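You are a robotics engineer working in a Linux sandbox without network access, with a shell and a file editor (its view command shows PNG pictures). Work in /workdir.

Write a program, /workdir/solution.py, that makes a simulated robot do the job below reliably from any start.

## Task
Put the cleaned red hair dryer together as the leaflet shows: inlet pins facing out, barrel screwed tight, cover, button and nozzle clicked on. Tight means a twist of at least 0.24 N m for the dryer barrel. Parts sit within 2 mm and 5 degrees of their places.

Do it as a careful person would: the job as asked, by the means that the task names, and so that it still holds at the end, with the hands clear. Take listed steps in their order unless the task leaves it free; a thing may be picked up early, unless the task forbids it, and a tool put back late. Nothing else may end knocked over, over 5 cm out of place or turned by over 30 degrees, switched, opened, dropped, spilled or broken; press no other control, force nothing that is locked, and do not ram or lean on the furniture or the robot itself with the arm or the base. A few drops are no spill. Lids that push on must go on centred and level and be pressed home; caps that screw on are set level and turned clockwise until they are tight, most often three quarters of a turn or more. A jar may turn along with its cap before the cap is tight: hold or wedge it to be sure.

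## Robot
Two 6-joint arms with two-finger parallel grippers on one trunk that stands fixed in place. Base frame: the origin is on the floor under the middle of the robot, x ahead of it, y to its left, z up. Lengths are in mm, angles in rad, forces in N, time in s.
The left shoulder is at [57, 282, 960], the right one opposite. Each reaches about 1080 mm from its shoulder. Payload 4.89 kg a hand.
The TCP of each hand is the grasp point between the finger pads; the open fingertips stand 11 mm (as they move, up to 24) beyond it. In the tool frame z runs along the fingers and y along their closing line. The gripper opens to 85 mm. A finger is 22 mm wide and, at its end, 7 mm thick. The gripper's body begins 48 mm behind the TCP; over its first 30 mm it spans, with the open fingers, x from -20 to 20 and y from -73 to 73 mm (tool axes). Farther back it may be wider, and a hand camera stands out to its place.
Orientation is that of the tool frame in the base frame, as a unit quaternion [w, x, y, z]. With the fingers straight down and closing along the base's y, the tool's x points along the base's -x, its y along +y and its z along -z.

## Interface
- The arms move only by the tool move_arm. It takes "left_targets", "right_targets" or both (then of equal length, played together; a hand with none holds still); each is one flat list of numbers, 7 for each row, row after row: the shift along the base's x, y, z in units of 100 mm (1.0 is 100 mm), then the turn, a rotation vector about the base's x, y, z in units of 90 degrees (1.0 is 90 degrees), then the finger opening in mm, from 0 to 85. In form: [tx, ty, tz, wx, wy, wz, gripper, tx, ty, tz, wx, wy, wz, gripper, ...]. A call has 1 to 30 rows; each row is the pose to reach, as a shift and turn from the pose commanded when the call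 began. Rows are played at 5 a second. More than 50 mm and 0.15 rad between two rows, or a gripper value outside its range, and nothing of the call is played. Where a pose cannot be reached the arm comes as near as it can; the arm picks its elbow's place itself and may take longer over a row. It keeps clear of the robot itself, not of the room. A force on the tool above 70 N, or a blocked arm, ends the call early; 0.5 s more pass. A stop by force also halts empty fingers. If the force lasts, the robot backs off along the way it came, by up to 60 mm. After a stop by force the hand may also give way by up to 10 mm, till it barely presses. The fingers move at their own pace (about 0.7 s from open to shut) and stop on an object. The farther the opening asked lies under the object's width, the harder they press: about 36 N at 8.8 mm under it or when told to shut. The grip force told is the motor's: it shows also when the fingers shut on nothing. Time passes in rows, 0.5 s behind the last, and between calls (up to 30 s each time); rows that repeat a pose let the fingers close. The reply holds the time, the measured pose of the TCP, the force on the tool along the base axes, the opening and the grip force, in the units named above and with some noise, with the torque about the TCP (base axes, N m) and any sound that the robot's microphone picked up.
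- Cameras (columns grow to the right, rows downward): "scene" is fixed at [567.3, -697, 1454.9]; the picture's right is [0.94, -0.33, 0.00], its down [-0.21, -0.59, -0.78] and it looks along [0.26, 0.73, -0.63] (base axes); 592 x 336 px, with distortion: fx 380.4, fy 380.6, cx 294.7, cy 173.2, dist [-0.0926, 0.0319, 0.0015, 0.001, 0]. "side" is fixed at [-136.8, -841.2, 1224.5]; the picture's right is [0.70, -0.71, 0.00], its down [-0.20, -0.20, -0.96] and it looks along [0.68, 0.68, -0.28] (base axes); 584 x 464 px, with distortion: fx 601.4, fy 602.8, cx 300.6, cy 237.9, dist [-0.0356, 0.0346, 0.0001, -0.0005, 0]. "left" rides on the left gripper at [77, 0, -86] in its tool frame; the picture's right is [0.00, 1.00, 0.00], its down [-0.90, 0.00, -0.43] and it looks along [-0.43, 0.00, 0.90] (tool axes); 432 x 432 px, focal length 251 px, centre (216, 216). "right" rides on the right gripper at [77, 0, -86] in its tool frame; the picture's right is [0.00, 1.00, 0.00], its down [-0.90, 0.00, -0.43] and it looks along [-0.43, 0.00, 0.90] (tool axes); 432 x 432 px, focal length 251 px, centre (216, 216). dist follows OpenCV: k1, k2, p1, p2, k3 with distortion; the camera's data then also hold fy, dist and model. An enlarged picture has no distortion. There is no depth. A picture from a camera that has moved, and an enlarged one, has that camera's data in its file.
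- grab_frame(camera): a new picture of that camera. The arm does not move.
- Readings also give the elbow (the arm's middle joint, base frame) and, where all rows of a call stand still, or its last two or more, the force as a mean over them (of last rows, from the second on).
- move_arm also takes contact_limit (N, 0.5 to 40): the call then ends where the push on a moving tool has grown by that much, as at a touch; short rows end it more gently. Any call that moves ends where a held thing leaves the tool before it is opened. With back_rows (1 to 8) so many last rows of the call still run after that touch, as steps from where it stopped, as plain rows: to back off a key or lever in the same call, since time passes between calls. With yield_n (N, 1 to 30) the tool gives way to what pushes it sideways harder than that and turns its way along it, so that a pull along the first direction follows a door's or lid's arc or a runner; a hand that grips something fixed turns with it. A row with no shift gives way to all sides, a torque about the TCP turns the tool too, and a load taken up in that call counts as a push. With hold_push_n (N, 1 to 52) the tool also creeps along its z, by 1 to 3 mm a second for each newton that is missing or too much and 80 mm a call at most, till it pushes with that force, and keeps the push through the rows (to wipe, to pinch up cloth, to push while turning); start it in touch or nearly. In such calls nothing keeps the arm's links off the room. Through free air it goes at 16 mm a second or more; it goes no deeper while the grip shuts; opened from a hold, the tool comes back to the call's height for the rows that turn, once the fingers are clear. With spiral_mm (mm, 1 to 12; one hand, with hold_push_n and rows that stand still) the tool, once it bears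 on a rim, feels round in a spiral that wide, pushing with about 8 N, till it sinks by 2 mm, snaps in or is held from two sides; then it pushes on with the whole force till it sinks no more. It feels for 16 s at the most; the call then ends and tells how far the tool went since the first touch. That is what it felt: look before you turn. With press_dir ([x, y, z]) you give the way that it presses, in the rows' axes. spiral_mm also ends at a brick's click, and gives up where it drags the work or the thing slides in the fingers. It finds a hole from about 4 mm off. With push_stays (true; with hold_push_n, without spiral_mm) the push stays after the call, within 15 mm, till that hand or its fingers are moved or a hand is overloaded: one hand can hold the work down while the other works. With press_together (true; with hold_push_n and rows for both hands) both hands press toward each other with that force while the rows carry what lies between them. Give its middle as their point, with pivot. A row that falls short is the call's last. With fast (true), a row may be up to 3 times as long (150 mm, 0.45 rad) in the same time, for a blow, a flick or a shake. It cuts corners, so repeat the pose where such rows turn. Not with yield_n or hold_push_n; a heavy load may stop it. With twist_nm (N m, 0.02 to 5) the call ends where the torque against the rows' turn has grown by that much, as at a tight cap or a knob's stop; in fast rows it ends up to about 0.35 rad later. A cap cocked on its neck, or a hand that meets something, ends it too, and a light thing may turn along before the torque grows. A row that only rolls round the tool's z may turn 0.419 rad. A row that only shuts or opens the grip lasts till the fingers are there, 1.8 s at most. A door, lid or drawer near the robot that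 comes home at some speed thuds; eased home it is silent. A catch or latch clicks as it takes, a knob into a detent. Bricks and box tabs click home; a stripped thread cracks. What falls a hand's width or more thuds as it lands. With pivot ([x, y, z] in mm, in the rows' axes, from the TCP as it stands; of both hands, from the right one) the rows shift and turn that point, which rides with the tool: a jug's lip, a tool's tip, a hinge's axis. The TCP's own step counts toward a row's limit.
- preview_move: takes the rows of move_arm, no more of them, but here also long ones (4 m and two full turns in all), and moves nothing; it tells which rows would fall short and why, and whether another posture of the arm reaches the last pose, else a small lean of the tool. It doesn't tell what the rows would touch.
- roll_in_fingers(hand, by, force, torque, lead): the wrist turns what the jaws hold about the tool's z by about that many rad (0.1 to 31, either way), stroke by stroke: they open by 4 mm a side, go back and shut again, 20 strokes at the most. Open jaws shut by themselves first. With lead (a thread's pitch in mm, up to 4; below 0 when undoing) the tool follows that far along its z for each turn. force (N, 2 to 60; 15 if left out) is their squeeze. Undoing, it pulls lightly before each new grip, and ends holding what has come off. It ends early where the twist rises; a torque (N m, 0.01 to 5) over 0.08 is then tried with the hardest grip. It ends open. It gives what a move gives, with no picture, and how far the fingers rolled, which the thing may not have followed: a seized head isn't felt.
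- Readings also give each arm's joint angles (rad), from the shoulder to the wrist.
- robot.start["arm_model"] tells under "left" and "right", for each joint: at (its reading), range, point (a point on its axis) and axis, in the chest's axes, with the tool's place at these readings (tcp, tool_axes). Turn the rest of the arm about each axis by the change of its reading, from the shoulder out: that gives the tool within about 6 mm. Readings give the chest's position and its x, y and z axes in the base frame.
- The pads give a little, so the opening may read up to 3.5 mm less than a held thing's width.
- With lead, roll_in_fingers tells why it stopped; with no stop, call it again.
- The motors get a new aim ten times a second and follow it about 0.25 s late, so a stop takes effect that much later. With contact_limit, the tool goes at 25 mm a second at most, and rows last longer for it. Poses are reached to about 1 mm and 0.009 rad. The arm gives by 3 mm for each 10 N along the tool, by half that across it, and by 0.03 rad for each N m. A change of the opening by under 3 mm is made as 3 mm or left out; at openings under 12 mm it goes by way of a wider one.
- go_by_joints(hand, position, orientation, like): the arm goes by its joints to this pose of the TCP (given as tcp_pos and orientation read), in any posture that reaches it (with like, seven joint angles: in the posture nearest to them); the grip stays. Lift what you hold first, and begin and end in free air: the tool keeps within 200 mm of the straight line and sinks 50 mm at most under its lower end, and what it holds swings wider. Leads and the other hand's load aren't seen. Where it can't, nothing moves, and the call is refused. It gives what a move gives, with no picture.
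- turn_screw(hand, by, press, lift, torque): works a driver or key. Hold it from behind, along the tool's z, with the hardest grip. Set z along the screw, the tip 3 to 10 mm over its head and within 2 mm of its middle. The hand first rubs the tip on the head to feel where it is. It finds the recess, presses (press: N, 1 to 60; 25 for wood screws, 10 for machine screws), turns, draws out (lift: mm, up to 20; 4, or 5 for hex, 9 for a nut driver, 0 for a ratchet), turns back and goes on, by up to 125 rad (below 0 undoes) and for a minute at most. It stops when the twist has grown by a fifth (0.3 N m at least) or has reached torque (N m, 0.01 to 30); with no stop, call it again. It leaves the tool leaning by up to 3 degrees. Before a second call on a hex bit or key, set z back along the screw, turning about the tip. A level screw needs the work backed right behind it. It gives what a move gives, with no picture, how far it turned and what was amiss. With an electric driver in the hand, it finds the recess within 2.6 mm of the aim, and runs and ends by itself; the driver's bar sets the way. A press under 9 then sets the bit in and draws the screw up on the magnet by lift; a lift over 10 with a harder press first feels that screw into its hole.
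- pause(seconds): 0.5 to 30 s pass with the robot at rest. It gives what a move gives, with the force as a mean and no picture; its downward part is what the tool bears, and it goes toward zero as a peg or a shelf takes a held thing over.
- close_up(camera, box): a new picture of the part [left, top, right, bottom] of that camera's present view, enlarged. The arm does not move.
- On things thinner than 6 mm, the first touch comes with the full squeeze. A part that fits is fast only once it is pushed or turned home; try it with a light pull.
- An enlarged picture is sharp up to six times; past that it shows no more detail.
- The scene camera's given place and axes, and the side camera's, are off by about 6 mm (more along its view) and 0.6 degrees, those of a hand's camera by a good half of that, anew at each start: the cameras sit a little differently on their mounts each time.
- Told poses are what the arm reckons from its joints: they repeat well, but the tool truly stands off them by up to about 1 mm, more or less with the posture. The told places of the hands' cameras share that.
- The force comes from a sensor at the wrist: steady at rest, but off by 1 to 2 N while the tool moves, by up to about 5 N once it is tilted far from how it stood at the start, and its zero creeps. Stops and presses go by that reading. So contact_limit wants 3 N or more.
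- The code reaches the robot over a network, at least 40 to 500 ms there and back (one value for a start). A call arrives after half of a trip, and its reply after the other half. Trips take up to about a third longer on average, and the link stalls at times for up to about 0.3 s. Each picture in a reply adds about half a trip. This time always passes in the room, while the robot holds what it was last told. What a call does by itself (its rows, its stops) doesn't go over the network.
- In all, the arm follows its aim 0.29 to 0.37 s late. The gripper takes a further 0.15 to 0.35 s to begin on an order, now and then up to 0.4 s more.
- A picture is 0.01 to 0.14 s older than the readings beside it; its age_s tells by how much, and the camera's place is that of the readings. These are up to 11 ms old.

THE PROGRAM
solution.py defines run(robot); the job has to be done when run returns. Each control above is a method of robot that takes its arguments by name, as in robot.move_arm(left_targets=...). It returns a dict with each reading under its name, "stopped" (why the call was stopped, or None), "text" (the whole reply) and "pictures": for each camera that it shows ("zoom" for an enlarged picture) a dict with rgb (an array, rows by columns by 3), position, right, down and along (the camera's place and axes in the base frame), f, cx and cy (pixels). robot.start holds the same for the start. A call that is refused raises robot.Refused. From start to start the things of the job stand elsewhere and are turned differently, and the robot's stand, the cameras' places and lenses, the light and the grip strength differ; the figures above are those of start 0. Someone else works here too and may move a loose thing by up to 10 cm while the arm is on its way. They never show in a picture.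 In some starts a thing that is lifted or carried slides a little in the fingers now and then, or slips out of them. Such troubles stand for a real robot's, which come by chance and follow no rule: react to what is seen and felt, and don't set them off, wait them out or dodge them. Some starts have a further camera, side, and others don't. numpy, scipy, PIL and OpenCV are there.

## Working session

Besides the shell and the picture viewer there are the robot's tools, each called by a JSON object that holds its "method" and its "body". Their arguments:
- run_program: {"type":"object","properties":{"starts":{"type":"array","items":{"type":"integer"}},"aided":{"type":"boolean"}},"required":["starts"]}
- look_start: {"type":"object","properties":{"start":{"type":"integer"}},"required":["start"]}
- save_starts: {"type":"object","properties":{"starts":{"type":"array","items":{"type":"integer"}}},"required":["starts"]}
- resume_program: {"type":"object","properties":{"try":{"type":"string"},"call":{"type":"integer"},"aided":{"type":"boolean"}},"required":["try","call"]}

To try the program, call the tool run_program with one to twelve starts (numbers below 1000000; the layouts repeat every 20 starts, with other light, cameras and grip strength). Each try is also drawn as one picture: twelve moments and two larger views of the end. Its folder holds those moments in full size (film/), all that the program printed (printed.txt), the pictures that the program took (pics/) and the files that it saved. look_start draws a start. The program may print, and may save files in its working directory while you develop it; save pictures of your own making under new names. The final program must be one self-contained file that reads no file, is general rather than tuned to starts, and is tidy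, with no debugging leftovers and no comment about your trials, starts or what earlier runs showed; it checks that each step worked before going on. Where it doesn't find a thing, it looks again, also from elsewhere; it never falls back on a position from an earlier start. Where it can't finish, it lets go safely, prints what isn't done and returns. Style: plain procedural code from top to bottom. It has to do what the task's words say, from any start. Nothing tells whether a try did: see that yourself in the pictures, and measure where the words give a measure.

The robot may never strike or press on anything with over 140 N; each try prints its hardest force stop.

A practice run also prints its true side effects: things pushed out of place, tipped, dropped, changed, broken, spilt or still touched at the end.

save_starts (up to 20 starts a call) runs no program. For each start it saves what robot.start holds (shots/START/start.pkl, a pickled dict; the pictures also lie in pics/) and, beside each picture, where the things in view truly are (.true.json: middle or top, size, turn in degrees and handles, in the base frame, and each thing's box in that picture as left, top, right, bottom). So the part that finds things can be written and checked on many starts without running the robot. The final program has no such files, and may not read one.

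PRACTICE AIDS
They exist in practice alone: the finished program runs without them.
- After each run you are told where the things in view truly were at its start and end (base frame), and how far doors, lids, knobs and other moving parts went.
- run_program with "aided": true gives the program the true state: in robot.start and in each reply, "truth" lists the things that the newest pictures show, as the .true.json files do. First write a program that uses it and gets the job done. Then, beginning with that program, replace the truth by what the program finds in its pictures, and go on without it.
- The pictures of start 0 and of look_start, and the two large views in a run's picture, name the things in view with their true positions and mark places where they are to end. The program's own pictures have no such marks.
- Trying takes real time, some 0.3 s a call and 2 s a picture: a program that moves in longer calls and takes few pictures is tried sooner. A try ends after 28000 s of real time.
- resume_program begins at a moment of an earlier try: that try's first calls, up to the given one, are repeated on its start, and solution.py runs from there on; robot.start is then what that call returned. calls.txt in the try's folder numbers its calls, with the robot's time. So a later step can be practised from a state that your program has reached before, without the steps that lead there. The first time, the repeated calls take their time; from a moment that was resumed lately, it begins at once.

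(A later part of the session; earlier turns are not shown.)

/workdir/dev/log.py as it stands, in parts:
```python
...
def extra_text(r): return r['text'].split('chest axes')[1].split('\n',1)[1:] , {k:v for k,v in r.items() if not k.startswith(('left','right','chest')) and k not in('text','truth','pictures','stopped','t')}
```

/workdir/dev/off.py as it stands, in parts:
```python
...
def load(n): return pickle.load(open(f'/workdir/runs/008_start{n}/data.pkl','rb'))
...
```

```bash
cd /workdir && cat src/80_handle.py dev/log.py dev/e5.py dev/off.py dev/mk.sh dev/mont.py; ls runs/013_start20 | head -80
```

```text
# ---------------------------------------------------------------- handling parts

class Dropped(Trouble):
    """The part is no longer between the fingers."""


def in_place(without=()):
    """The (model, pose) pairs of all that stands somewhere or is held, for what they hide in a picture."""
    things = dict(WHERE, **{name: tool_pose(hand) @ pose for hand, (name, pose) in HELD.items()})
    return {name: (MODELS[name], pose) for name, pose in things.items() if name not in without}


def screens_of(name, pose, views):
    """Those other things that are near enough to hide some of the named one."""
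    middle = skin_of(name, pose).mean(0)
    return [(model, at) for model, at in in_place([name]).values()
            if np.linalg.norm(apply(at, model["corners"]) - middle, axis=1).min() < 130]


def feel_way(hand, goal, step=3.0, limit=4.0):
    """Goes toward the goal till the hand meets something; gives how far short of the goal it stopped."""
    way = unit(goal[:3, 3] - AIM[hand][:3, 3])
    reply = play(hand, line(AIM[hand], goal, step), contact_limit=limit)
    if reply["stopped"] and "left the tool" in reply["stopped"]:
        raise Dropped("the part left the fingers")
    return float((goal[:3, 3] - tool_pose(hand)[:3, 3]) @ way)


def withdraw(hand, distance=45.0):
    """Draws the hand back along its fingers."""
    follow(hand, line(AIM[hand], AIM[hand] @ shift(z=-distance), 8))


def take(plan, views):
    """Goes over the part, looks once more, grips it and lifts it."""
    name, hand, grasp = plan["name"], plan["hand"], plan["grasp"]
    model = MODELS[name]
    travel(hand, WHERE[name] @ plan["approach"] @ shift(z=-40), plan["opening"])
    view = picture_of(hand, skin_of(name))
    others = screens_of(name, WHERE[name], [view])
    pose = fit(model, WHERE[name], views + [view] * 2, others, (1.2, 0.7, 0.4), (0.02,) * 3 + (100, 100, 0.5))
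    sure = agreement(model, pose, [view], others, 0.7)
    snap('pre ' + name, [(model, pose)], view); print('  pre', name, fmt(pose), round(sure, 2))
    if sure < 0.3:
        raise Trouble(f"the {name} is not where it was")
    WHERE[name] = pose
    short = feel_way(hand, pose @ plan["approach"], 4)
    if short > 3:
        withdraw(hand)
        raise Trouble(f"the fingers met something on their way to the {name}")
    set_fingers(hand, grasp["width"] - 9)
    print('  grip', round(short, 1), reading(hand, 'width'), reading(hand, 'grip_force'), reading(hand, 'ft_force'))
    if abs(reading(hand, "width") - grasp["width"] + 1) > 3.5:
        set_fingers(hand, plan["opening"])
        withdraw(hand)
        raise Trouble(f"the fingers did not close on the {name}")
    held = inv(tool_pose(hand)) @ WHERE.pop(name) @ plan["approach"] @ inv(grasp["pose"])
    HELD[hand] = name, shift(y=(inv(grasp["pose"]) - held)[1, 3]) @ held
    follow(hand, line(AIM[hand], raised(hand, AIM[hand], AIM[hand][2, 3] + 22), 6))


def measure_held(hand):
    """Measures how the part sits in the fingers."""
    name, pose = HELD[hand]
    model, tool = MODELS[name], tool_pose(hand)
    view = seen_in(tool, picture_of(hand, skin_of(name, tool @ pose), 12))
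    best = fit(model, pose, [view], widths=(2, 1.2, 0.7, 0.4, 0.3), stiff=(0.3, 0.3, 0.3, 3, 0.3, 1))
    sure = agreement(model, best, [view])
    snap('held ' + name, [(model, best)], view); print('  held', fmt(pose), '->', fmt(best), round(sure, 2))
    HELD[hand] = name, best


def measure_housing(hand):
    """Measures where the housing sits in its nest; what is already fitted moves with it."""
    view = picture_of(hand, skin_of("housing"))
    old, others = WHERE["housing"], screens_of("housing", WHERE["housing"], [view])
    new = fit(MODELS["housing"], old, [view], others, (1.5, 0.8, 0.4), (0.5, 0.5, 30, 1e5, 1e5, 1))
    sure = agreement(MODELS["housing"], new, [view], others)
    snap('housing', [(MODELS['housing'], new)] + others, view); print('  housing', fmt(new), round(sure, 2))
    for name in ASSEMBLED:
        WHERE[name] = new @ inv(old) @ WHERE[name]


def let_go(hand, extra=10.0):
    name, pose = HELD.pop(hand)
    WHERE[name] = tool_pose(hand) @ pose
    set_fingers(hand, float(reading(hand, "width")) + extra)
    withdraw(hand)


def stand_down(hand, rest):
    """Sets what the hand holds down on a free spot, turned as rest says."""
    name = HELD[hand][0]
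    measure_held(hand)
    held, width = HELD[hand][1], float(reading(hand, "width"))
    pose = choose_spot(hand, name, held, width, rest, free_spots(hand, []), relief())
    if pose is None:
        raise Trouble(f"there is no free spot for the {name}")
    travel(hand, shift(z=14) @ pose @ inv(held))
    measure_held(hand)
    short = feel_way(hand, shift(z=-3) @ pose @ inv(HELD[hand][1]), 2)
    print('  stood', fmt(pose), round(short, 1))
    let_go(hand, 14)


def press_home(hand, name):
    """Presses on the part with the closed fingertips till it clicks."""
    for point in PARTS[name]["clicks"]:
        top = apply(WHERE[name], point)
        tool = placed(AIM[hand], top + (tip_length(0) + 5) * Z)
        set_fingers(hand, 0)
        travel(hand, tool)
        feel_way(hand, shift(z=-12) @ tool, 2)
        z0 = tool_pose(hand)[2, 3] - tip_length(0) - WHERE['housing'][2, 3]
        reply = play(hand, [AIM[hand]] * 12, hold_push_n=45)
        print('  press', z0, tool_pose(hand)[2, 3] - tip_length(0) - WHERE['housing'][2, 3], reading(hand, 'ft_force'), extra_text(reply))
        follow(hand, line(AIM[hand], tool, 3))
        feel_way(hand, shift(z=-15) @ tool, 2)
        print('  after', tool_pose(hand)[2, 3] - tip_length(0) - WHERE['housing'][2, 3])
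        withdraw(hand, 25)


def fit_in(hand):
    """Carries the held part over its seat, measures both, and lowers it in."""
    name, width = HELD[hand][0], float(reading(hand, "width"))
    rise = rise_over_seat(name, seat_poses(name)[0])
    _, k = choose_seat(hand, name, HELD[hand][1], width, rise, relief(ASSEMBLED))

    def goal(height):
        return shift(z=height) @ seat_poses(name)[k] @ inv(HELD[hand][1])

    travel(hand, next(pose for pose in (goal(rise + 20) @ shift(x=-d) for d in (40, 25, 10, 0)) if posture(hand, pose)))
    measure_held(hand)
    measure_housing(hand)
    follow(hand, line(AIM[hand], goal(rise + 12), 15) + line(goal(rise + 12), goal(rise + 4), 4))
    print('  rise', rise, 'err', tool_pose(hand)[:3, 3] - goal(rise + 4)[:3, 3])
    short = feel_way(hand, goal(-12))
    at = inv(WHERE['housing']) @ tool_pose(hand) @ HELD[hand][1]
    print('  AT', fmt(at), reading(hand, 'ft_force'), reading(hand, 'wrist_torque'), extra_text(LINK['reading']))
    if name == "dryer barrel":
        reply = act('roll_in_fingers', hand=hand, by=8, force=30, torque=.35, lead=3); AIM[hand] = tool_pose(hand); OPENING[hand] = float(reading(hand, 'width'))
        print('  barrel', fmt(inv(WHERE['housing']) @ tool_pose(hand) @ HELD[hand][1]), extra_text(reply))
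    let_go(hand)
    ASSEMBLED.append(name)
    press_home(hand, name)

# ---- dev logging
import pickle
np.set_printoptions(precision=2,suppress=True,linewidth=150)
LOG=[]
_photograph=photograph
def photograph(hand,box):
    v=_photograph(hand,box); v['tool'],v['width'],v['hand']=tool_pose(hand),float(reading(hand,'width')),hand
    return v
def raw(v): return {k:(x.astype(np.uint8) if k=='rgb' else x) for k,x in v.items() if k not in ('gx','gy','screens')}
def draw(items,view):
    im=np.clip(255*(view['rgb']/255)**0.75,0,255).astype(np.uint8).copy()
    for model,pose in items:
        i=outline(model,pose,view['eye'][:3,3]); P=apply(pose,model['points'][i]); P=P[~screened(view,P,[it for it in items if it[0] is not model])]
        for u,v in pixels(view,P): cv2.circle(im,(int(u*4-2),int(v*4-2)),4,(0,255,255),-1,cv2.LINE_AA,2)
    return im
def snap(tag,items,view):
    cv2.imwrite(f'o{len(LOG):03d}_{tag.replace(" ","_")}.png',draw(items,view)[...,::-1]); LOG.append((tag,raw(view),dict(WHERE),dict(HELD)))
def dump(): pickle.dump(LOG,open('log.pkl','wb'))
def fmt(p): return f"{p[:3,3]} z{p[:3,2]} yaw {heading(p[:3,0]):.1f}"
def extra_text(r): return r['text'].split('chest axes')[1].split('\n',1)[1:] , {k:v for k,v in r.items() if not k.startswith(('left','right','chest')) and k not in('text','truth','pictures','stopped','t')}

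TRUE={}
def upd():
    for t in LINK['reading']['truth']:
        m=t['name']
        if m in PARTS and m in WHERE and m not in ASSEMBLED and np.linalg.norm(t['centre']-apply(WHERE[m],[0,0,t['size'][2]/2]))>8:
            print('MOVED',m,t['centre']); WHERE[m]=shift(*t['centre'])@turn(Z,t['yaw'])@shift(z=-t['size'][2]/2)
        TRUE[m]=t
def refine(name):
    seen,views=[],[]; hand='left' if WHERE[name][1,3]>0 else 'right'
    for k in range(2):
        tool,ray=viewpoint(hand,skin_of(name),seen,[name]); seen.append(ray); travel(hand,tool,85); upd(); views.append(picture_of(hand,skin_of(name),20))
    t=TRUE[name]; p=PARTS[name]; m=MODELS[name]; c=np.array([0,0,t['size'][2]/2]); vs=views
    if t['tilt']<2: G=[turn(Z,t['yaw']+a) for a in ((0,) if p['folds'] or not p['repeat'] else (0,13,26,39))]
    elif t['tilt']<45: G=[turn(turn(Z,a)[:3,0],t['tilt'])@turn(Z,t['yaw']+b) for a in range(0,360,30) for b in ((0,) if p['folds'] or not p['repeat'] else (0,17,34))]
    else: G=[turn(Z,a)@turn(ax,t['tilt']) for a in range(0,360,15) for ax in ((Y,) if not p['folds'] else (X,Y))]
    G=[shift(*t['centre'])@g@shift(*-c) for g in G]
    G=sorted(G,key=lambda g:-agreement(m,g,vs,width=1.5))[:5]
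    F=[fit(m,g,vs) for g in G]; sc=[agreement(m,f,vs) for f in F]; WHERE[name]=F[int(np.argmax(sc))]
    print(name,'refined',fmt(WHERE[name]),round(max(sc),2))
    return views
def setup(robot):
    LINK.update(robot=robot,reading=dict(robot.start))
    for h in HANDS: AIM[h]=tool_pose(h); OPENING[h]=85
    upd()
    for h,y in (('left',300),('right',-250),('right',-100)):
        travel(h,placed(turn(Y,-10)@DOWN,(720,y,1060)),85); calibrate(h); act('grab_frame',camera=h); upd()
    T=TRUE; c=T['dryer housing']['centre']; by=c[1]+14; WHERE['housing']=shift(c[0],c[1]+63.7,752)@turn(Z,-90)
    g=grid_points(); ROOM['fixed'][:]=ground(g); ROOM['fixed'][g[...,0]>1080]=1000; ROOM['fixed'][(g[...,1]<by-470)&(g[...,0]>740)&(g[...,0]<965)]=850; ROOM['fixed'][g[...,1]>by+560]=2000; ROOM['fixed'][g[...,0]<590]=700
    for n in PARTS:
        t=T[n]; WHERE[n]=shift(*t['centre'])@turn(Z,t['yaw'])@shift(z=-t['size'][2]/2)
    seen,vs=[],[]
    for k in range(2):
        tool,ray=viewpoint('left',skin_of('housing'),seen,['housing']); seen.append(ray); travel('left',tool); vs.append(picture_of('left',skin_of('housing')))
    WHERE['housing']=fit(MODELS['housing'],WHERE['housing'],vs,stiff=(.02,.02,.02,1e5,1e5,.02)); print('housing',fmt(WHERE['housing']))
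    d=WHERE['housing'][2,3]-752; ROOM['table']+=d; ROOM['fixed']+=d
def run(robot):
  try:
    setup(robot)
    for n in PARTS:
        for attempt in range(6):
          try:
            views=refine(n); plan=plan_next(n)
            if plan['name']!=n: views=refine(plan['name']); plan=plan_standing(plan['name'])
            take(plan,views); h=plan['hand']
            if plan['rest'] is not None: stand_down(h,plan['rest']); continue
            fit_in(h)
            v=picture_of(h,skin_of(n),20); snap('done '+n,[(MODELS[n],WHERE[n])],v); upd(); print('  TRUTH',TRUE[n]['centre'],TRUE[n]['yaw'],TRUE[n]['tilt'],TRUE[n]['foot_top_z'],TRUE['dryer housing']['centre'])
            break
          except Trouble as e:
            print('TROUBLE',e)
            for h in list(HELD): m,pose=HELD.pop(h); WHERE[m]=settled(MODELS[m],tool_pose(h)@pose); set_fingers(h,85); withdraw(h); act('grab_frame',camera=h); upd()
    for h in HANDS: travel(h,parked(h))
  finally: dump()
# offline helpers
import pickle,glob,time,sys
for f in sorted(glob.glob('/workdir/src/*.py')): exec(open(f).read())
np.set_printoptions(precision=2,suppress=True,linewidth=170)
EYES=pickle.load(open('/workdir/dev/eyes.pkl','rb'))
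def cook(r,n=None):
    if 'eye' in r:
        v=make_view(dict(rgb=r['rgb'],f=r['f'],cx=r['centre'][0],cy=r['centre'][1]),r['eye']); v['screens']=[(gripper_shape(round(r['width'])),r['tool'])]
    else:
        v=make_view(dict(rgb=r['rgb'],f=r['f'],cx=r['centre'][0],cy=r['centre'][1]),r['tool']@EYES[n,r['hand']][0]); v['screens']=[(gripper_shape(round(r['width'])),r['tool'])]
    v['tool'],v['width']=r['tool'],r['width']
    return v
def load(n): return pickle.load(open(f'/workdir/runs/008_start{n}/data.pkl','rb'))
STARTS=[3,5,6,7,11,12,14,15,18,19]
def draw(items,view,gamma=.75,occl=False):
    im=np.clip(255*(view['rgb']/255)**gamma,0,255).astype(np.uint8).copy()
    for model,pose in items:
        i=outline(model,pose,view['eye'][:3,3]); P=apply(pose,model['points'][i])
        if occl: P=P[~screened(view,P,[it for it in items if it[0] is not model])]
        for u,v in pixels(view,P): cv2.circle(im,(int(u*4-2),int(v*4-2)),4,(0,255,255),-1,cv2.LINE_AA,2)
    return im
def show(rows,scale=.7,name='m'):
    h=max(i.shape[0] for r in rows for i in r); w=max(i.shape[1] for r in rows for i in r); n=max(len(r) for r in rows)
    pad=lambda i: np.pad(i,((0,h-i.shape[0]),(0,w-i.shape[1]),(0,0)))
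    im=np.vstack([np.hstack([pad(i) for i in r]+[np.zeros((h,w,3),np.uint8)]*(n-len(r))) for r in rows]); cv2.imwrite(f'/workdir/pics/{name}.png',cv2.resize(im[...,::-1],None,fx=scale,fy=scale,interpolation=cv2.INTER_AREA))
def fmt(p): return f"{p[:3,3]} z{p[:3,2]} yaw {heading(p[:3,0]):.1f}"
#!/bin/bash
cd /workdir; cat "$@" > solution.py; python3 -m py_compile solution.py
import sys,glob
from PIL import Image, ImageDraw
def mont(files,out,cols=3,size=None,label=True):
    ims=[Image.open(f).convert('RGB') for f in files]
    if size: ims=[im.resize((size,int(size*im.height/im.width)),Image.LANCZOS) for im in ims]
    w=max(i.width for i in ims); h=max(i.height for i in ims)
    rows=(len(ims)+cols-1)//cols
    W=Image.new('RGB',(w*cols,h*rows))
    for k,(im,f) in enumerate(zip(ims,files)):
        if label: ImageDraw.Draw(im).text((2,2),f.split('/')[-1][:-4],fill=(255,255,0))
        W.paste(im,((k%cols)*w,(k//cols)*h))
    W.save(out)
if __name__=='__main__':
    cols=int(sys.argv[1]); size=int(sys.argv[2]) or None
    mont(sys.argv[3:],'/workdir/pics/m.png',cols,size)
calls.txt
film
film.png
log.pkl
o000_pre_cord_inlet.png
o001_held_cord_inlet.png
o002_housing.png
o003_done_cord_inlet.png
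o004_pre_fan_switch.png
o005_held_fan_switch.png
o006_housing.png
o007_done_fan_switch.png
o008_pre_heat_switch.png
o009_held_heat_switch.png
o010_housing.png
o011_done_heat_switch.png
o012_pre_handle_cover.png
o013_held_handle_cover.png
o014_held_handle_cover.png
o015_pre_handle_cover.png
o016_held_handle_cover.png
o017_housing.png
o018_done_handle_cover.png
o019_pre_cool_button.png
o020_held_cool_button.png
o021_housing.png
o022_done_cool_button.png
o023_pre_lint_filter.png
o024_held_lint_filter.png
o025_housing.png
o026_done_lint_filter.png
o027_pre_hair_guard.png
o028_held_hair_guard.png
o029_housing.png
o030_done_hair_guard.png
o031_pre_fan_wheel.png
o032_held_fan_wheel.png
o033_held_fan_wheel.png
o034_pre_fan_wheel.png
o035_held_fan_wheel.png
o036_housing.png
o037_done_fan_wheel.png
o038_pre_dryer_motor.png
o039_held_dryer_motor.png
o040_housing.png
o041_done_dryer_motor.png
o042_pre_heater_coil.png
o043_held_heater_coil.png
o044_housing.png
o045_done_heater_coil.png
o046_pre_heat_sleeve.png
o047_held_heat_sleeve.png
o048_housing.png
o049_done_heat_sleeve.png
o050_pre_dryer_barrel.png
o051_held_dryer_barrel.png
o052_held_dryer_barrel.png
o053_pre_dryer_barrel.png
o054_held_dryer_barrel.png
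o055_housing.png
o056_done_dryer_barrel.png
o057_pre_front_grille.png
o058_held_front_grille.png
o059_held_front_grille.png
o060_pre_front_grille.png
o061_held_front_grille.png
o062_housing.png
o063_done_front_grille.png
o064_pre_dryer_nozzle.png
o065_held_dryer_nozzle.png
o066_held_dryer_nozzle.png
o067_pre_dryer_nozzle.png
o068_held_dryer_nozzle.png
o069_housing.png
o070_done_dryer_nozzle.png
pics
printed.txt
solution.py
```

```bash
cd /workdir && cut -c1-220 runs/013_start20/printed.txt
```

```text
housing [789.76 175.22 751.51] z[ 0. -0.  1.] yaw -90.0
cord inlet refined [ 849.82 -153.41  751.59] z[0.02 0.03 1.  ] yaw 98.9 0.78
  pre cord inlet [ 849.76 -153.33  751.52] z[0.01 0.03 1.  ] yaw 99.0 0.72
  grip -0.1 25.9 39.4 [-1.3  0.9  0.2]
  held [ 0.28  0.   43.32] z[-0. -0. -1.] yaw 90.0 -> [ 0.23  0.55 43.55] z[-0.04 -0.03 -1.  ] yaw 90.5 0.68
  housing [790.69 174.61 751.46] z[ 0. -0.  1.] yaw -90.1 0.45
  rise 17.986436739415353 err [-0.11  0.15 -0.07]
  AT [146.21   0.13  12.61] z[-0.   -0.01  1.  ] yaw 0.1 [-0.5  0.2  1.1] [-0.05 -0.09  0.01] (["stopped in row 10 (right hand): the force on the tool changed by as much as was asked; the commanded pose now lies on the r
  TRUTH [791.0, 29.0, 777.0] -90.0 0 [764.0, 790.0] [790.0, 112.0, 781.0]
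fan switch refined [854.19 -57.57 751.41] z[-0.  0.  1.] yaw -0.2 0.74
  pre fan switch [854.16 -57.71 751.57] z[-0. -0.  1.] yaw -0.1 0.75
  grip -0.2 28.1 38.8 [-1.3  0.9  0.4]
  held [ 0.3   0.   42.92] z[-0. -0. -1.] yaw 180.0 -> [ 0.94 -0.09 41.76] z[-0.01  0.   -1.  ] yaw -179.8 0.65
  housing [790.46 174.6  751.98] z[ 0. -0.  1.] yaw -90.0 0.56
  rise 17.98644755751195 err [ 0.44 -0.37  0.38]
  AT [112.05  -0.15  12.77] z[-0. -0.  1.] yaw -179.9 [-1.1 -0.4  0.9] [ 0.01 -0.1   0.01] (["stopped in row 10 (right hand): the force on the tool changed by as much as was asked; the commanded pose now lies on the row'
  TRUTH [790.0, 64.0, 782.0] 90.0 0 [764.0, 801.0] [790.0, 112.0, 781.0]
heat switch refined [ 709.26 -111.6   739.54] z[ 0. -0.  1.] yaw 38.6 0.73
  pre heat switch [ 709.14 -111.38  739.38] z[0. 0. 1.] yaw 38.1 0.65
  grip 0.5 28.1 39.4 [ 0.2 -0.7  3.7]
  held [ 0.16  0.   43.72] z[-0.  0. -1.] yaw -180.0 -> [ 0.74  0.01 43.06] z[ 0. -0. -1.] yaw 180.0 0.63
  housing [790.04 175.48 751.91] z[ 0. -0.  1.] yaw -89.7 0.55
  rise 17.99965714396933 err [ 0.33  0.11 -0.06]
  AT [79.92  0.   12.24] z[0.   0.01 1.  ] yaw -0.3 [ 0.2 -0.7  1.3] [0.08 0.   0.02] (["stopped in row 10 (left hand): the force on the tool changed by as much as was asked; the commanded pose now lies on the row's line
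  TRUTH [791.0, 95.0, 782.0] -90.0 0 [764.0, 801.0] [790.0, 112.0, 781.0]
handle cover refined [ 861.29 -260.09  746.91] z[ 0.15 -0.32  0.93] yaw 25.9 0.67
  pre handle cover [ 861.01 -260.42  746.64] z[ 0.15 -0.32  0.94] yaw 25.8 0.83
  grip -0.6 36.7 32.0 [-1.3  0.   2. ]
  held [48.28  0.   25.62] z[ 0.  0. -1.] yaw 179.7 -> [48.35  0.05 25.75] z[-0.   -0.07 -1.  ] yaw 179.8 0.71
  held [48.35  0.05 25.75] z[-0.   -0.07 -1.  ] yaw 179.8 -> [48.38  0.38 25.66] z[ 0.   -0.1  -0.99] yaw 179.8 0.65
  stood [688.66  63.58 751.51] z[0. 0. 1.] yaw 60.0 4.0
handle cover refined [690.    63.19 746.58] z[-0.2   0.05  0.98] yaw 61.9 0.73
  pre handle cover [690.13  63.09 746.58] z[-0.19  0.05  0.98] yaw 61.8 0.74
  grip -0.5 36.0 39.1 [ 0.4 -1.3  0.7]
  held [-0.01  0.   25.16] z[-0. -0. -1.] yaw -179.9 -> [ 0.03  0.04 24.95] z[-0.   -0.01 -1.  ] yaw -179.9 0.71
  housing [790.21 175.43 751.88] z[ 0. -0.  1.] yaw -89.9 0.56
  rise 19.776913796063354 err [0.27 0.46 0.5 ]
  AT [101.9    0.36  31.68] z[0. 0. 1.] yaw -0.0 [ 0.  -0.2  1.3] [0.02 0.1  0.01] (["stopped in row 10 (left hand): the force on the tool changed by as much as was asked; the commanded pose now lies on the row's line, a
  press 42.51743217107685 40.61743217107687 [-12.7   4.1  45.5] (['heard: snap'], {'heard': 'snap'})
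  after 41.217432171076894
  TRUTH [791.0, 73.0, 792.0] -90.0 0 [782.0, 801.0] [790.0, 112.0, 781.0]
cool button refined [ 696.66 -252.83  739.88] z[-0.   -0.01  1.  ] yaw 96.7 0.65
  pre cool button [ 696.54 -252.96  739.64] z[-0.   -0.01  1.  ] yaw 96.4 0.58
  grip -0.6 14.0 32.2 [-1.1 -0.2  0.4]
  held [-0.05  0.   27.07] z[-0. -0. -1.] yaw 90.2 -> [ 0.02  0.02 27.13] z[-0. -0. -1.] yaw 90.2 0.43
  housing [790.5  174.9  751.84] z[ 0. -0.  1.] yaw -90.0 0.49
  rise 9.241365174830207 err [-0.37 -0.07 -0.51]
  AT [56.68  0.02 43.23] z[-0.  0.  1.] yaw -180.0 [-0.4 -0.1  1. ] [-0.01 -0.03  0.01] (["stopped in row 6 (right hand): the force on the tool changed by as much as was asked; the commanded pose now lies on the row's li
  press 54.958764782343565 53.15876478234361 [-9.3 -5.4 45.1] (['heard: snap'], {'heard': 'snap'})
  after 53.75876478234363
  TRUTH [791.0, 118.0, 800.0] 92.0 0 [794.0, 806.0] [790.0, 112.0, 781.0]
lint filter refined [691.59 143.76 739.95] z[-0. -0.  1.] yaw 92.3 0.79
  pre lint filter [691.64 143.77 740.02] z[-0.01 -0.    1.  ] yaw 92.1 0.79
  grip -0.9 14.8 28.3 [ 0.6 -0.6  0.5]
  held [-0.    0.   30.49] z[-0. -0. -1.] yaw 79.8 -> [ 0.24 -0.03 29.82] z[-0.01  0.   -1.  ] yaw 79.5 0.7
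  housing [790.13 175.15 751.35] z[ 0. -0.  1.] yaw -89.8 0.59
  rise 55.000361219837146 err [-0.03 -0.07  0.02]
  AT [ 0.24 -0.03 38.22] z[ 0. -0.  1.] yaw -180.0 [ 0.4 -1.3 -0.8] [0.12 0.06 0.01] (["stopped in row 10 (left hand): the force on the tool changed by as much as was asked; the commanded pose now lies on the row's line,
  TRUTH [790.0, 175.0, 797.0] 90.0 0 [789.0, 804.0] [790.0, 112.0, 781.0]
hair guard refined [809.22 408.6  751.63] z[-0.01  0.01  1.  ] yaw 177.4 0.71
  pre hair guard [809.27 409.08 752.2 ] z[-0.  0.  1.] yaw 178.2 0.64
  grip 0.8 14.8 34.0 [ 1.  -0.3  0.3]
  held [-0.05  0.   28.9 ] z[-0. -0. -1.] yaw 10.1 -> [ 0.24 -0.01 28.77] z[-0. -0. -1.] yaw 9.4 0.61
  housing [789.47 175.36 751.15] z[ 0. -0.  1.] yaw -89.7 0.58
  rise 39.10031070212335 err [-0.25  0.22 -0.21]
  AT [-0.33 -0.18 52.99] z[-0.  0.  1.] yaw -105.1 [ 0.4 -0.3  0.9] [0.02 0.06 0.01] (["stopped in row 5 (left hand): the force on the tool changed by as much as was asked; the commanded pose now lies on the row's line, 
  TRUTH [790.0, 175.0, 809.0] 164.0 0 [804.0, 815.0] [790.0, 112.0, 781.0]
fan wheel refined [979.15 461.64 746.08] z[ 0.26 -0.    0.96] yaw -43.0 0.65
  pre fan wheel [979.41 461.86 745.87] z[ 0.26 -0.    0.97] yaw -43.1 0.67
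  grip -0.0 14.8 28.5 [ 1.2 -1.7  2.1]
  held [ 5.65  0.   38.18] z[-0.35  0.   -0.94] yaw -138.3 -> [ 3.36 -0.48 40.22] z[-0.32  0.02 -0.95] yaw -139.7 0.62
  held [ 3.36 -0.48 40.22] z[-0.32  0.02 -0.95] yaw -139.7 -> [ 3.95 -0.38 39.57] z[-0.32  0.01 -0.95] yaw -139.8 0.59
  stood [775.   313.   751.51] z[0. 0. 1.] yaw -40.0 2.5
fan wheel refined [773.24 313.02 751.06] z[0. 0. 1.] yaw -40.7 0.66
  pre fan wheel [773.09 313.04 751.02] z[0.01 0.   1.  ] yaw -40.8 0.71
  grip -0.5 14.8 28.4 [0.1 0.1 0.7]
  held [-0.38  0.   36.58] z[ 0. -0. -1.] yaw -139.9 -> [ 0.06  0.02 36.  ] z[-0.01  0.   -1.  ] yaw -139.8 0.52
  housing [789.79 175.03 751.91] z[ 0. -0.  1.] yaw -89.7 0.63
  rise 35.62948471016625 err [ 0.05 -0.11  0.16]
  AT [-0.02 -0.6  62.39] z[0. 0. 1.] yaw 44.7 [ 0.7 -0.6  1. ] [0.04 0.14 0.01] (["stopped in row 4 (left hand): the force on the tool changed by as much as was asked; the commanded pose now lies on the row's line, as fa
  TRUTH [790.0, 175.0, 825.0] -43.0 1 [814.0, 836.0] [790.0, 112.0, 781.0]
dryer motor refined [905.15 330.33 751.02] z[-0.  0.  1.] yaw -89.1 0.67
  pre dryer motor [905.32 330.13 751.73] z[-0. -0.  1.] yaw -90.2 0.74
  grip 0.1 28.1 39.4 [ 0.6 -0.1  0.4]
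  held [-0.04  0.   39.47] z[ 0. -0. -1.] yaw -90.1 -> [ 0.08 -0.06 39.  ] z[ 0.  0. -1.] yaw -90.3 0.64
  housing [789.75 175.2  751.85] z[ 0. -0.  1.] yaw -89.7 0.64
  rise 30.41570358094816 err [ 0.32 -0.22 -0.17]
  AT [ 0.07  0.65 82.75] z[ 0. -0.  1.] yaw 0.1 [ 0.7 -0.6 -0.3] [0.04 0.11 0.  ] (["stopped in row 4 (left hand): the force on the tool changed by as much as was asked; the commanded pose now lies on the row's line, as 
  TRUTH [791.0, 175.0, 853.0] -90.0 0 [834.0, 872.0] [790.0, 112.0, 781.0]
heater coil refined [883.35 233.82 751.2 ] z[ 0. -0.  1.] yaw -38.5 0.65
  pre heater coil [883.36 233.91 751.22] z[ 0. -0.  1.] yaw -38.3 0.7
  grip 0.2 37.6 39.0 [ 0.5 -0.5  0.3]
  held [-0.13  0.   47.48] z[ 0. -0. -1.] yaw -159.7 -> [ 0.11  0.07 47.45] z[ 0. -0. -1.] yaw -159.9 0.56
  housing [789.49 175.63 751.83] z[ 0. -0.  1.] yaw -89.7 0.52
  rise 59.59072397959926 err [-0.11 -0.22  0.12]
  AT [ 0.14  0.71 90.01] z[ 0. -0.  1.] yaw 60.0 [ 0.7 -0.4  0.6] [0.01 0.11 0.  ] (["stopped in row 14 (left hand): the force on the tool changed by as much as was asked; the commanded pose now lies on the row's line, a
  TRUTH [790.0, 175.0, 875.0] -30.0 0 [842.0, 908.0] [790.0, 112.0, 781.0]
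heat sleeve refined [918.48 161.59 751.29] z[ 0. -0.  1.] yaw -175.2 0.65
  pre heat sleeve [918.34 161.93 751.27] z[ 0. -0.  1.] yaw -174.4 0.64
  grip 0.0 43.2 39.4 [ 0.5 -0.8  0.2]
  held [-0.15  0.   66.23] z[ 0. -0. -1.] yaw -50.0 -> [ 0.25  0.26 65.83] z[ 0.01 -0.01 -1.  ] yaw -50.5 0.65
  housing [789.18 175.44 751.82] z[ 0. -0.  1.] yaw -89.5 0.58
  rise 96.0674929648635 err [ 0.19  0.12 -0.11]
  AT [-0.3   0.18 89.45] z[0. 0. 1.] yaw -44.8 [ 0.8 -0.2 -0.2] [ 0.    0.13 -0.01] (["stopped in row 20 (left hand): the force on the tool changed by as much as was asked; the commanded pose now lies on the row's line, 
  TRUTH [790.0, 175.0, 876.0] -133.0 0 [841.0, 911.0] [790.0, 112.0, 781.0]
dryer barrel refined [913.26  79.97 751.15] z[ 0. -0.  1.] yaw -90.4 0.61
  pre dryer barrel [913.26  80.05 751.15] z[ 0. -0.  1.] yaw -90.6 0.68
  grip -0.1 54.4 32.9 [ 1.  -0.8  0.9]
  held [12.73  0.   83.61] z[-0.17 -0.   -0.98] yaw -109.8 -> [12.69  0.16 83.16] z[-0.17 -0.   -0.99] yaw -108.8 0.57
  held [12.69  0.16 83.16] z[-0.17 -0.   -0.99] yaw -108.8 -> [12.66  0.12 83.09] z[-0.17 -0.   -0.99] yaw -108.4 0.58
  stood [847.   297.   751.51] z[0. 0. 1.] yaw -80.0 3.4
dryer barrel refined [847.57 296.69 751.46] z[-0. -0.  1.] yaw -80.1 0.64
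  pre dryer barrel [847.24 296.63 751.42] z[ 0. -0.  1.] yaw -80.4 0.7
  grip -0.3 53.6 39.1 [ 0.8 -0.8  0.4]
  held [-0.1   0.   84.38] z[ 0.  0. -1.] yaw -99.8 -> [12.99  0.19 81.67] z[-0.11 -0.01 -0.99] yaw -98.2 0.31
  housing [788.86 176.73 751.81] z[ 0. -0.  1.] yaw -88.8 0.37
  rise 77.67367840845156 err [-0.53 -0.09  1.6 ]
  AT [-0.11 -0.06 91.19] z[0. 0. 1.] yaw 0.1 [ 0.8 -0.4  1.1] [0.06 0.15 0.  ] (["stopped in row 14 (left hand): the force on the tool changed by as much as was asked; the commanded pose now lies on the row's line, as fa
  barrel [ 6.26  1.2  85.13] z[-0.06 -0.    1.  ] yaw 29.9 (['fingers rolled: 2.618\nstrokes: 2\nstopped: the grip shut on nothing'], {'fingers rolled': 2.618, 'strokes': 2})
  TRUTH [987.0, 281.0, 777.0] 148.0 105 [717.0, 837.0] [790.0, 112.0, 781.0]
front grille refined [905.45 -12.37 752.18] z[0.   0.01 1.  ] yaw -90.2 0.7
  pre front grille [905.43 -12.48 752.01] z[0.   0.01 1.  ] yaw -90.0 0.74
  grip -0.4 13.7 27.1 [-0.6 -0.1  0.6]
  held [ 2.13  0.   34.92] z[-0.17 -0.   -0.98] yaw -40.3 -> [ 1.8   0.11 35.3 ] z[-0.17 -0.01 -0.99] yaw -40.1 0.59
  held [ 1.8   0.11 35.3 ] z[-0.17 -0.01 -0.99] yaw -40.1 -> [ 1.86  0.11 35.15] z[-0.17 -0.   -0.99] yaw -40.2 0.57
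  stood [675.   137.   739.51] z[0. 0. 1.] yaw -100.0 3.0
front grille refined [674.37 137.03 740.38] z[0.01 0.01 1.  ] yaw -99.4 0.65
  pre front grille [674.2  137.14 740.14] z[0.01 0.   1.  ] yaw -99.4 0.71
  grip -0.1 13.7 30.8 [ 0.4 -0.1  0.4]
  held [ 0.38  0.   33.86] z[-0.  0. -1.] yaw -89.7 -> [-0.27  0.05 34.9 ] z[ 0.01 -0.01 -1.  ] yaw -89.6 0.68
  housing [790.01 175.15 751.8 ] z[ 0. -0.  1.] yaw -89.6 0.49
  rise 44.339156241418095 err [ 0.47 -0.33  0.16]
  AT [ -0.03   0.34 132.4 ] z[-0.  0.  1.] yaw -0.3 [ 0.7 -0.6 -0.1] [ 0.06  0.13 -0.02] ([], {'arm_model': {'left': {'at': [-0.01972, 0.3454, 0.0, 1.44129, 1.78669, 1.57062, -0.0199], 'range': [[-2.96706, 2.96706], [-1.
  TRUTH [734.0, 194.0, 767.0] -56.0 37 [738.0, 796.0] [790.0, 112.0, 781.0]
dryer nozzle refined [ 913.43 -103.29  751.34] z[0. 0. 1.] yaw -90.2 0.72
  pre dryer nozzle [ 913.51 -103.37  751.56] z[0. 0. 1.] yaw -90.3 0.73
  grip 0.2 65.5 31.5 [0.7 0.  1.5]
  held [10.46  0.   61.36] z[-0.17 -0.   -0.98] yaw -90.2 -> [10.27  0.35 61.63] z[-0.18 -0.01 -0.98] yaw -90.6 0.67
  held [10.27  0.35 61.63] z[-0.18 -0.01 -0.98] yaw -90.6 -> [10.29  0.15 61.06] z[-0.17  0.   -0.99] yaw -89.9 0.63
  stood [679.   121.   739.51] z[0. 0. 1.] yaw -60.0 3.5
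dryer nozzle refined [678.87 120.94 739.76] z[-0. -0.  1.] yaw -59.7 0.67
  pre dryer nozzle [678.71 121.03 739.82] z[-0. -0.  1.] yaw -59.6 0.71
  grip -0.4 56.0 39.1 [ 0.9 -0.2 -0.2]
  held [-0.06  0.   31.68] z[-0. -0. -1.] yaw -160.0 -> [-0.06 -0.01 32.17] z[-0.01  0.   -1.  ] yaw -160.4 0.63
  housing [790.17 175.47 751.78] z[ 0. -0.  1.] yaw -89.9 0.67
  rise 50.38947380220611 err [0.28 0.23 0.37]
  AT [  0.27  -0.33 126.26] z[-0.  0.  1.] yaw 0.2 [ 0.4 -0.6  0.4] [ 0.06  0.08 -0.02] ([], {'arm_model': {'left': {'at': [-0.01972, 0.3454, 0.0, 1.44129, 1.78669, 1.57062, -0.0199], 'range': [[-2.96706, 2.96706], [-1.6
  press 185.0214016247229 120.42140162472288 [ 0.6  1.7 13.6] ([], {})
  after 181.92140162472288
  TRUTH [791.0, 176.0, 840.0] -89.0 1 [806.0, 873.0] [790.0, 112.0, 781.0]
```

View /workdir/runs/013_start20/film.png

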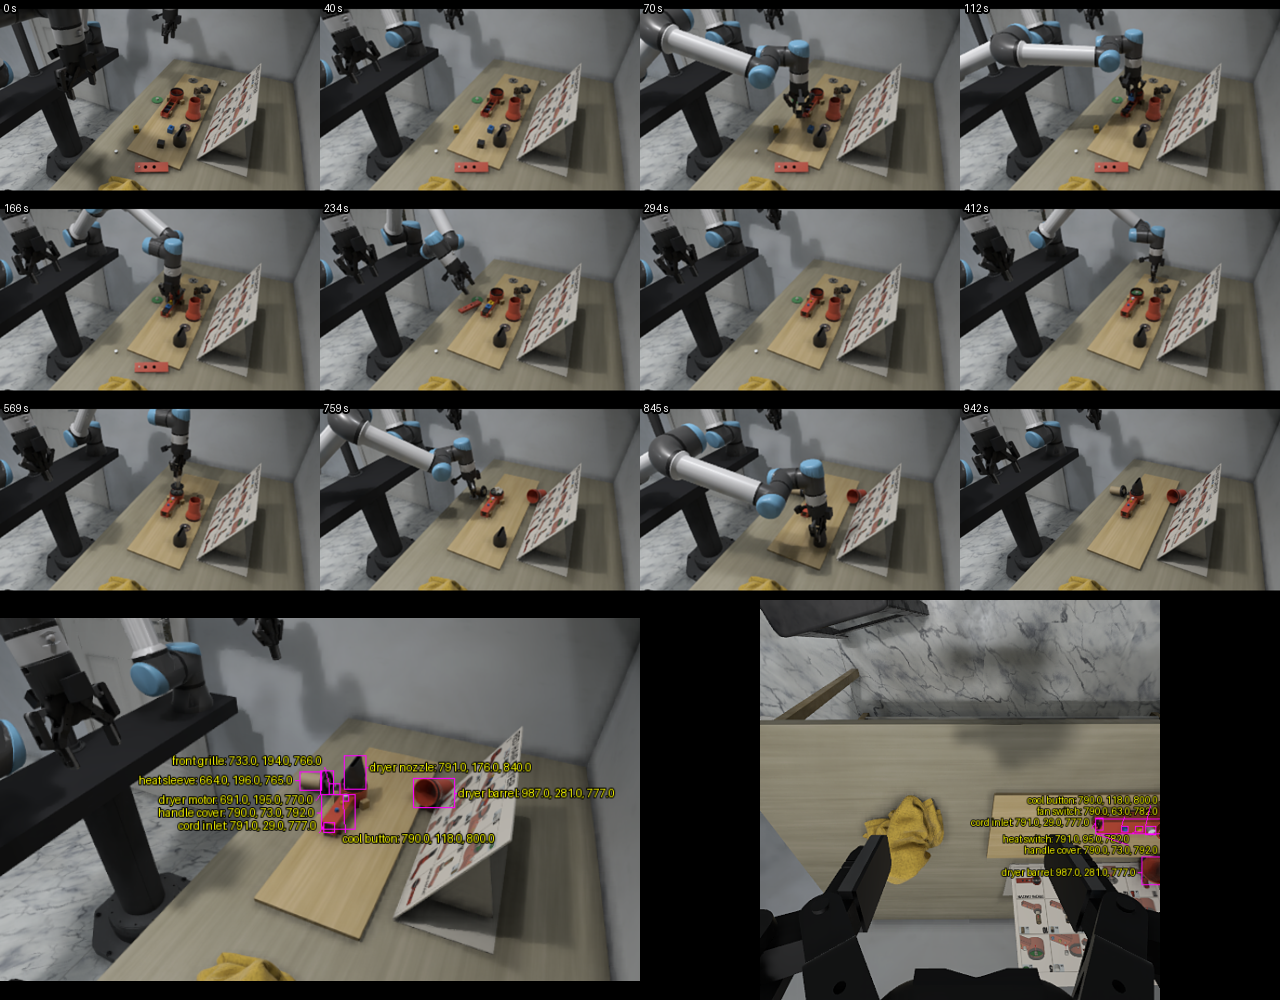

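```bash
cd /workdir && python3 dev/mont.py 4 400 runs/013_start20/o02[3-9]*.png runs/013_start20/o030*.png; ls shots/0/pics; python3 -c "
import json
d=json.load(open('shots/0/pics/000_scene.true.json'))
print(type(d))
for t in (d if isinstance(d,list) else d.get('things',d)): print(t)
" | cut -c1-400
```

```text
000_left.json
000_left.png
000_left.true.json
000_right.json
000_right.png
000_right.true.json
000_scene.json
000_scene.png
000_scene.true.json
000_side.json
000_side.png
000_side.true.json
<class 'dict'>
{'name': 'lint filter', 'centre': [691.0, 144.0, 747.0], 'size': [61.0, 61.0, 15.0], 'yaw': 92.0, 'tilt': 0, 'foot_top_z': [740.0, 755.0], 'box': [229, 177, 250, 192]}
{'name': 'hair guard', 'centre': [809.0, 409.0, 757.0], 'size': [61.0, 61.0, 11.0], 'yaw': 178.0, 'tilt': 0, 'foot_top_z': [752.0, 763.0], 'box': [248, 123, 265, 132]}
{'name': 'fan wheel', 'centre': [981.0, 462.0, 757.0], 'size': [57.0, 57.0, 20.0], 'yaw': -42.0, 'tilt': 15, 'foot_top_z': [737.0, 777.0], 'box': [290, 108, 305, 116]}
{'name': 'dryer motor', 'centre': [905.0, 330.0, 770.0], 'size': [67.0, 67.0, 37.0], 'yaw': -90.0, 'tilt': 0, 'foot_top_z': [752.0, 789.0], 'box': [280, 123, 299, 139]}
{'name': 'heater coil', 'centre': [883.0, 234.0, 785.0], 'size': [38.0, 38.0, 66.0], 'yaw': -38.0, 'tilt': 0, 'foot_top_z': [752.0, 818.0], 'box': [287, 131, 298, 155]}
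{'name': 'heat sleeve', 'centre': [918.0, 162.0, 787.0], 'size': [44.0, 44.0, 70.0], 'yaw': -173.0, 'tilt': 0, 'foot_top_z': [752.0, 822.0], 'box': [304, 139, 319, 167]}
{'name': 'front grille', 'centre': [905.0, -12.0, 762.0], 'size': [49.0, 49.0, 20.0], 'yaw': -90.0, 'tilt': 0, 'foot_top_z': [752.0, 772.0], 'box': [320, 192, 338, 205]}
{'name': 'heat switch', 'centre': [709.0, -111.0, 758.0], 'size': [24.0, 28.0, 37.0], 'yaw': 39.0, 'tilt': 0, 'foot_top_z': [740.0, 777.0], 'box': [262, 236, 277, 254]}
{'name': 'fan switch', 'centre': [854.0, -57.0, 770.0], 'size': [24.0, 28.0, 37.0], 'yaw': 0.0, 'tilt': 0, 'foot_top_z': [752.0, 789.0], 'box': [312, 204, 325, 220]}
{'name': 'cord inlet', 'centre': [850.0, -152.0, 765.0], 'size': [26.0, 28.0, 26.0], 'yaw': 100.0, 'tilt': 0, 'foot_top_z': [752.0, 778.0], 'box': [323, 230, 339, 249]}
{'name': 'dryer barrel', 'centre': [913.0, 80.0, 803.0], 'size': [74.0, 74.0, 102.0], 'yaw': -90.0, 'tilt': 0, 'foot_top_z': [752.0, 854.0], 'box': [306, 145, 333, 187]}
{'name': 'dryer nozzle', 'centre': [913.0, -103.0, 785.0], 'size': [66.0, 56.0, 66.0], 'yaw': -90.0, 'tilt': 0, 'foot_top_z': [752.0, 818.0], 'box': [336, 195, 359, 231]}
{'name': 'handle cover', 'centre': [862.0, -263.0, 755.0], 'size': [124.0, 36.0, 19.0], 'yaw': 26.0, 'tilt': 21, 'foot_top_z': [740.0, 771.0], 'box': [330, 255, 379, 302]}
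{'name': 'cool button', 'centre': [697.0, -253.0, 746.0], 'size': [14.0, 14.0, 12.0], 'yaw': 98.0, 'tilt': 0, 'foot_top_z': [740.0, 752.0], 'box': [280, 293, 286, 301]}
{'name': 'dryer housing', 'centre': [790.0, 111.0, 781.0], 'size': [201.0, 74.0, 58.0], 'yaw': -90.0, 'tilt': 0, 'foot_top_z': [752.0, 810.0], 'box': [256, 146, 293, 203]}
{'name': 'dryer board', 'centre': [845.0, 125.0, 759.0], 'size': [700.0, 230.0, 38.0], 'yaw': -90.0, 'tilt': 0, 'foot_top_z': [740.0, 778.0], 'box': [230, 112, 386, 283]}
```

View /workdir/pics/m.png

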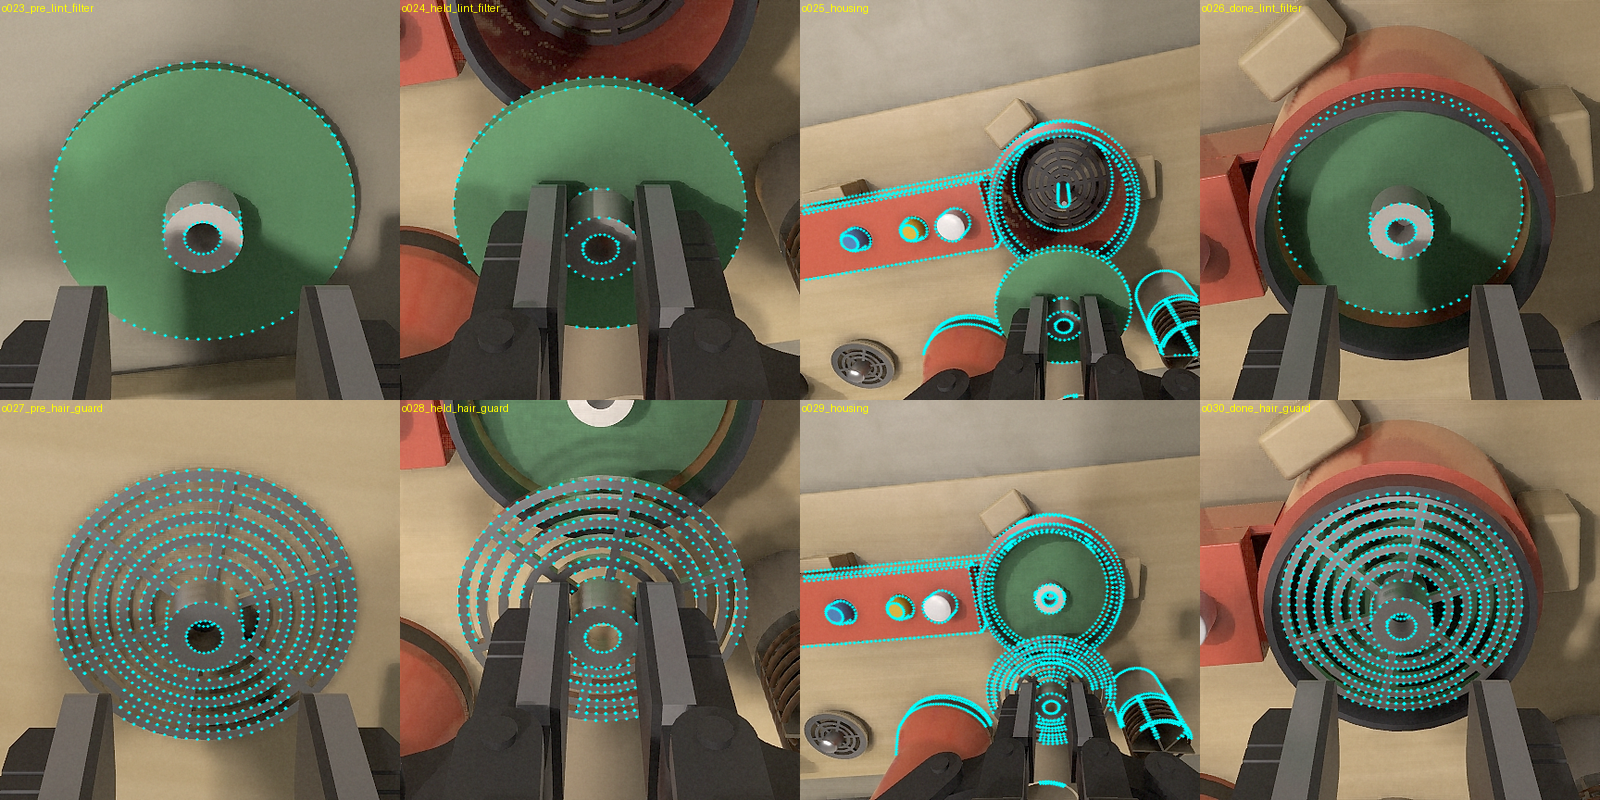

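```bash
cd /workdir && python3 - <<'E'
import re
s=open('dev/log.py').read()
s=s[:s.index('def extra_text')]+'''def extra_text(r): return ' | '.join(r['text'].split('chest axes')[1].split('\\n')[1:])[:230]
'''
open('dev/log.py','w').write(s)
E
grep -n "" runs/013_start20/calls.txt | cut -c1-150 | sed -n '1,12p'; grep -c "" runs/013_start20/calls.txt; grep -n "contact_limit\|hold_push\|roll_in" runs/013_start20/calls.txt | cut -c1-60 | head -60
```

```text
1:1 2.2 s move_arm
2:2 3.8 s move_arm
3:3 4.3 s close_up
4:4 5.0 s close_up
5:5 5.7 s close_up
6:6 6.7 s grab_frame
7:7 9.7 s move_arm
8:8 12.7 s move_arm
9:9 13.2 s close_up
10:10 13.9 s close_up
11:11 14.6 s close_up
12:12 15.5 s grab_frame
378
296:296 719.0 s roll_in_fingers
```

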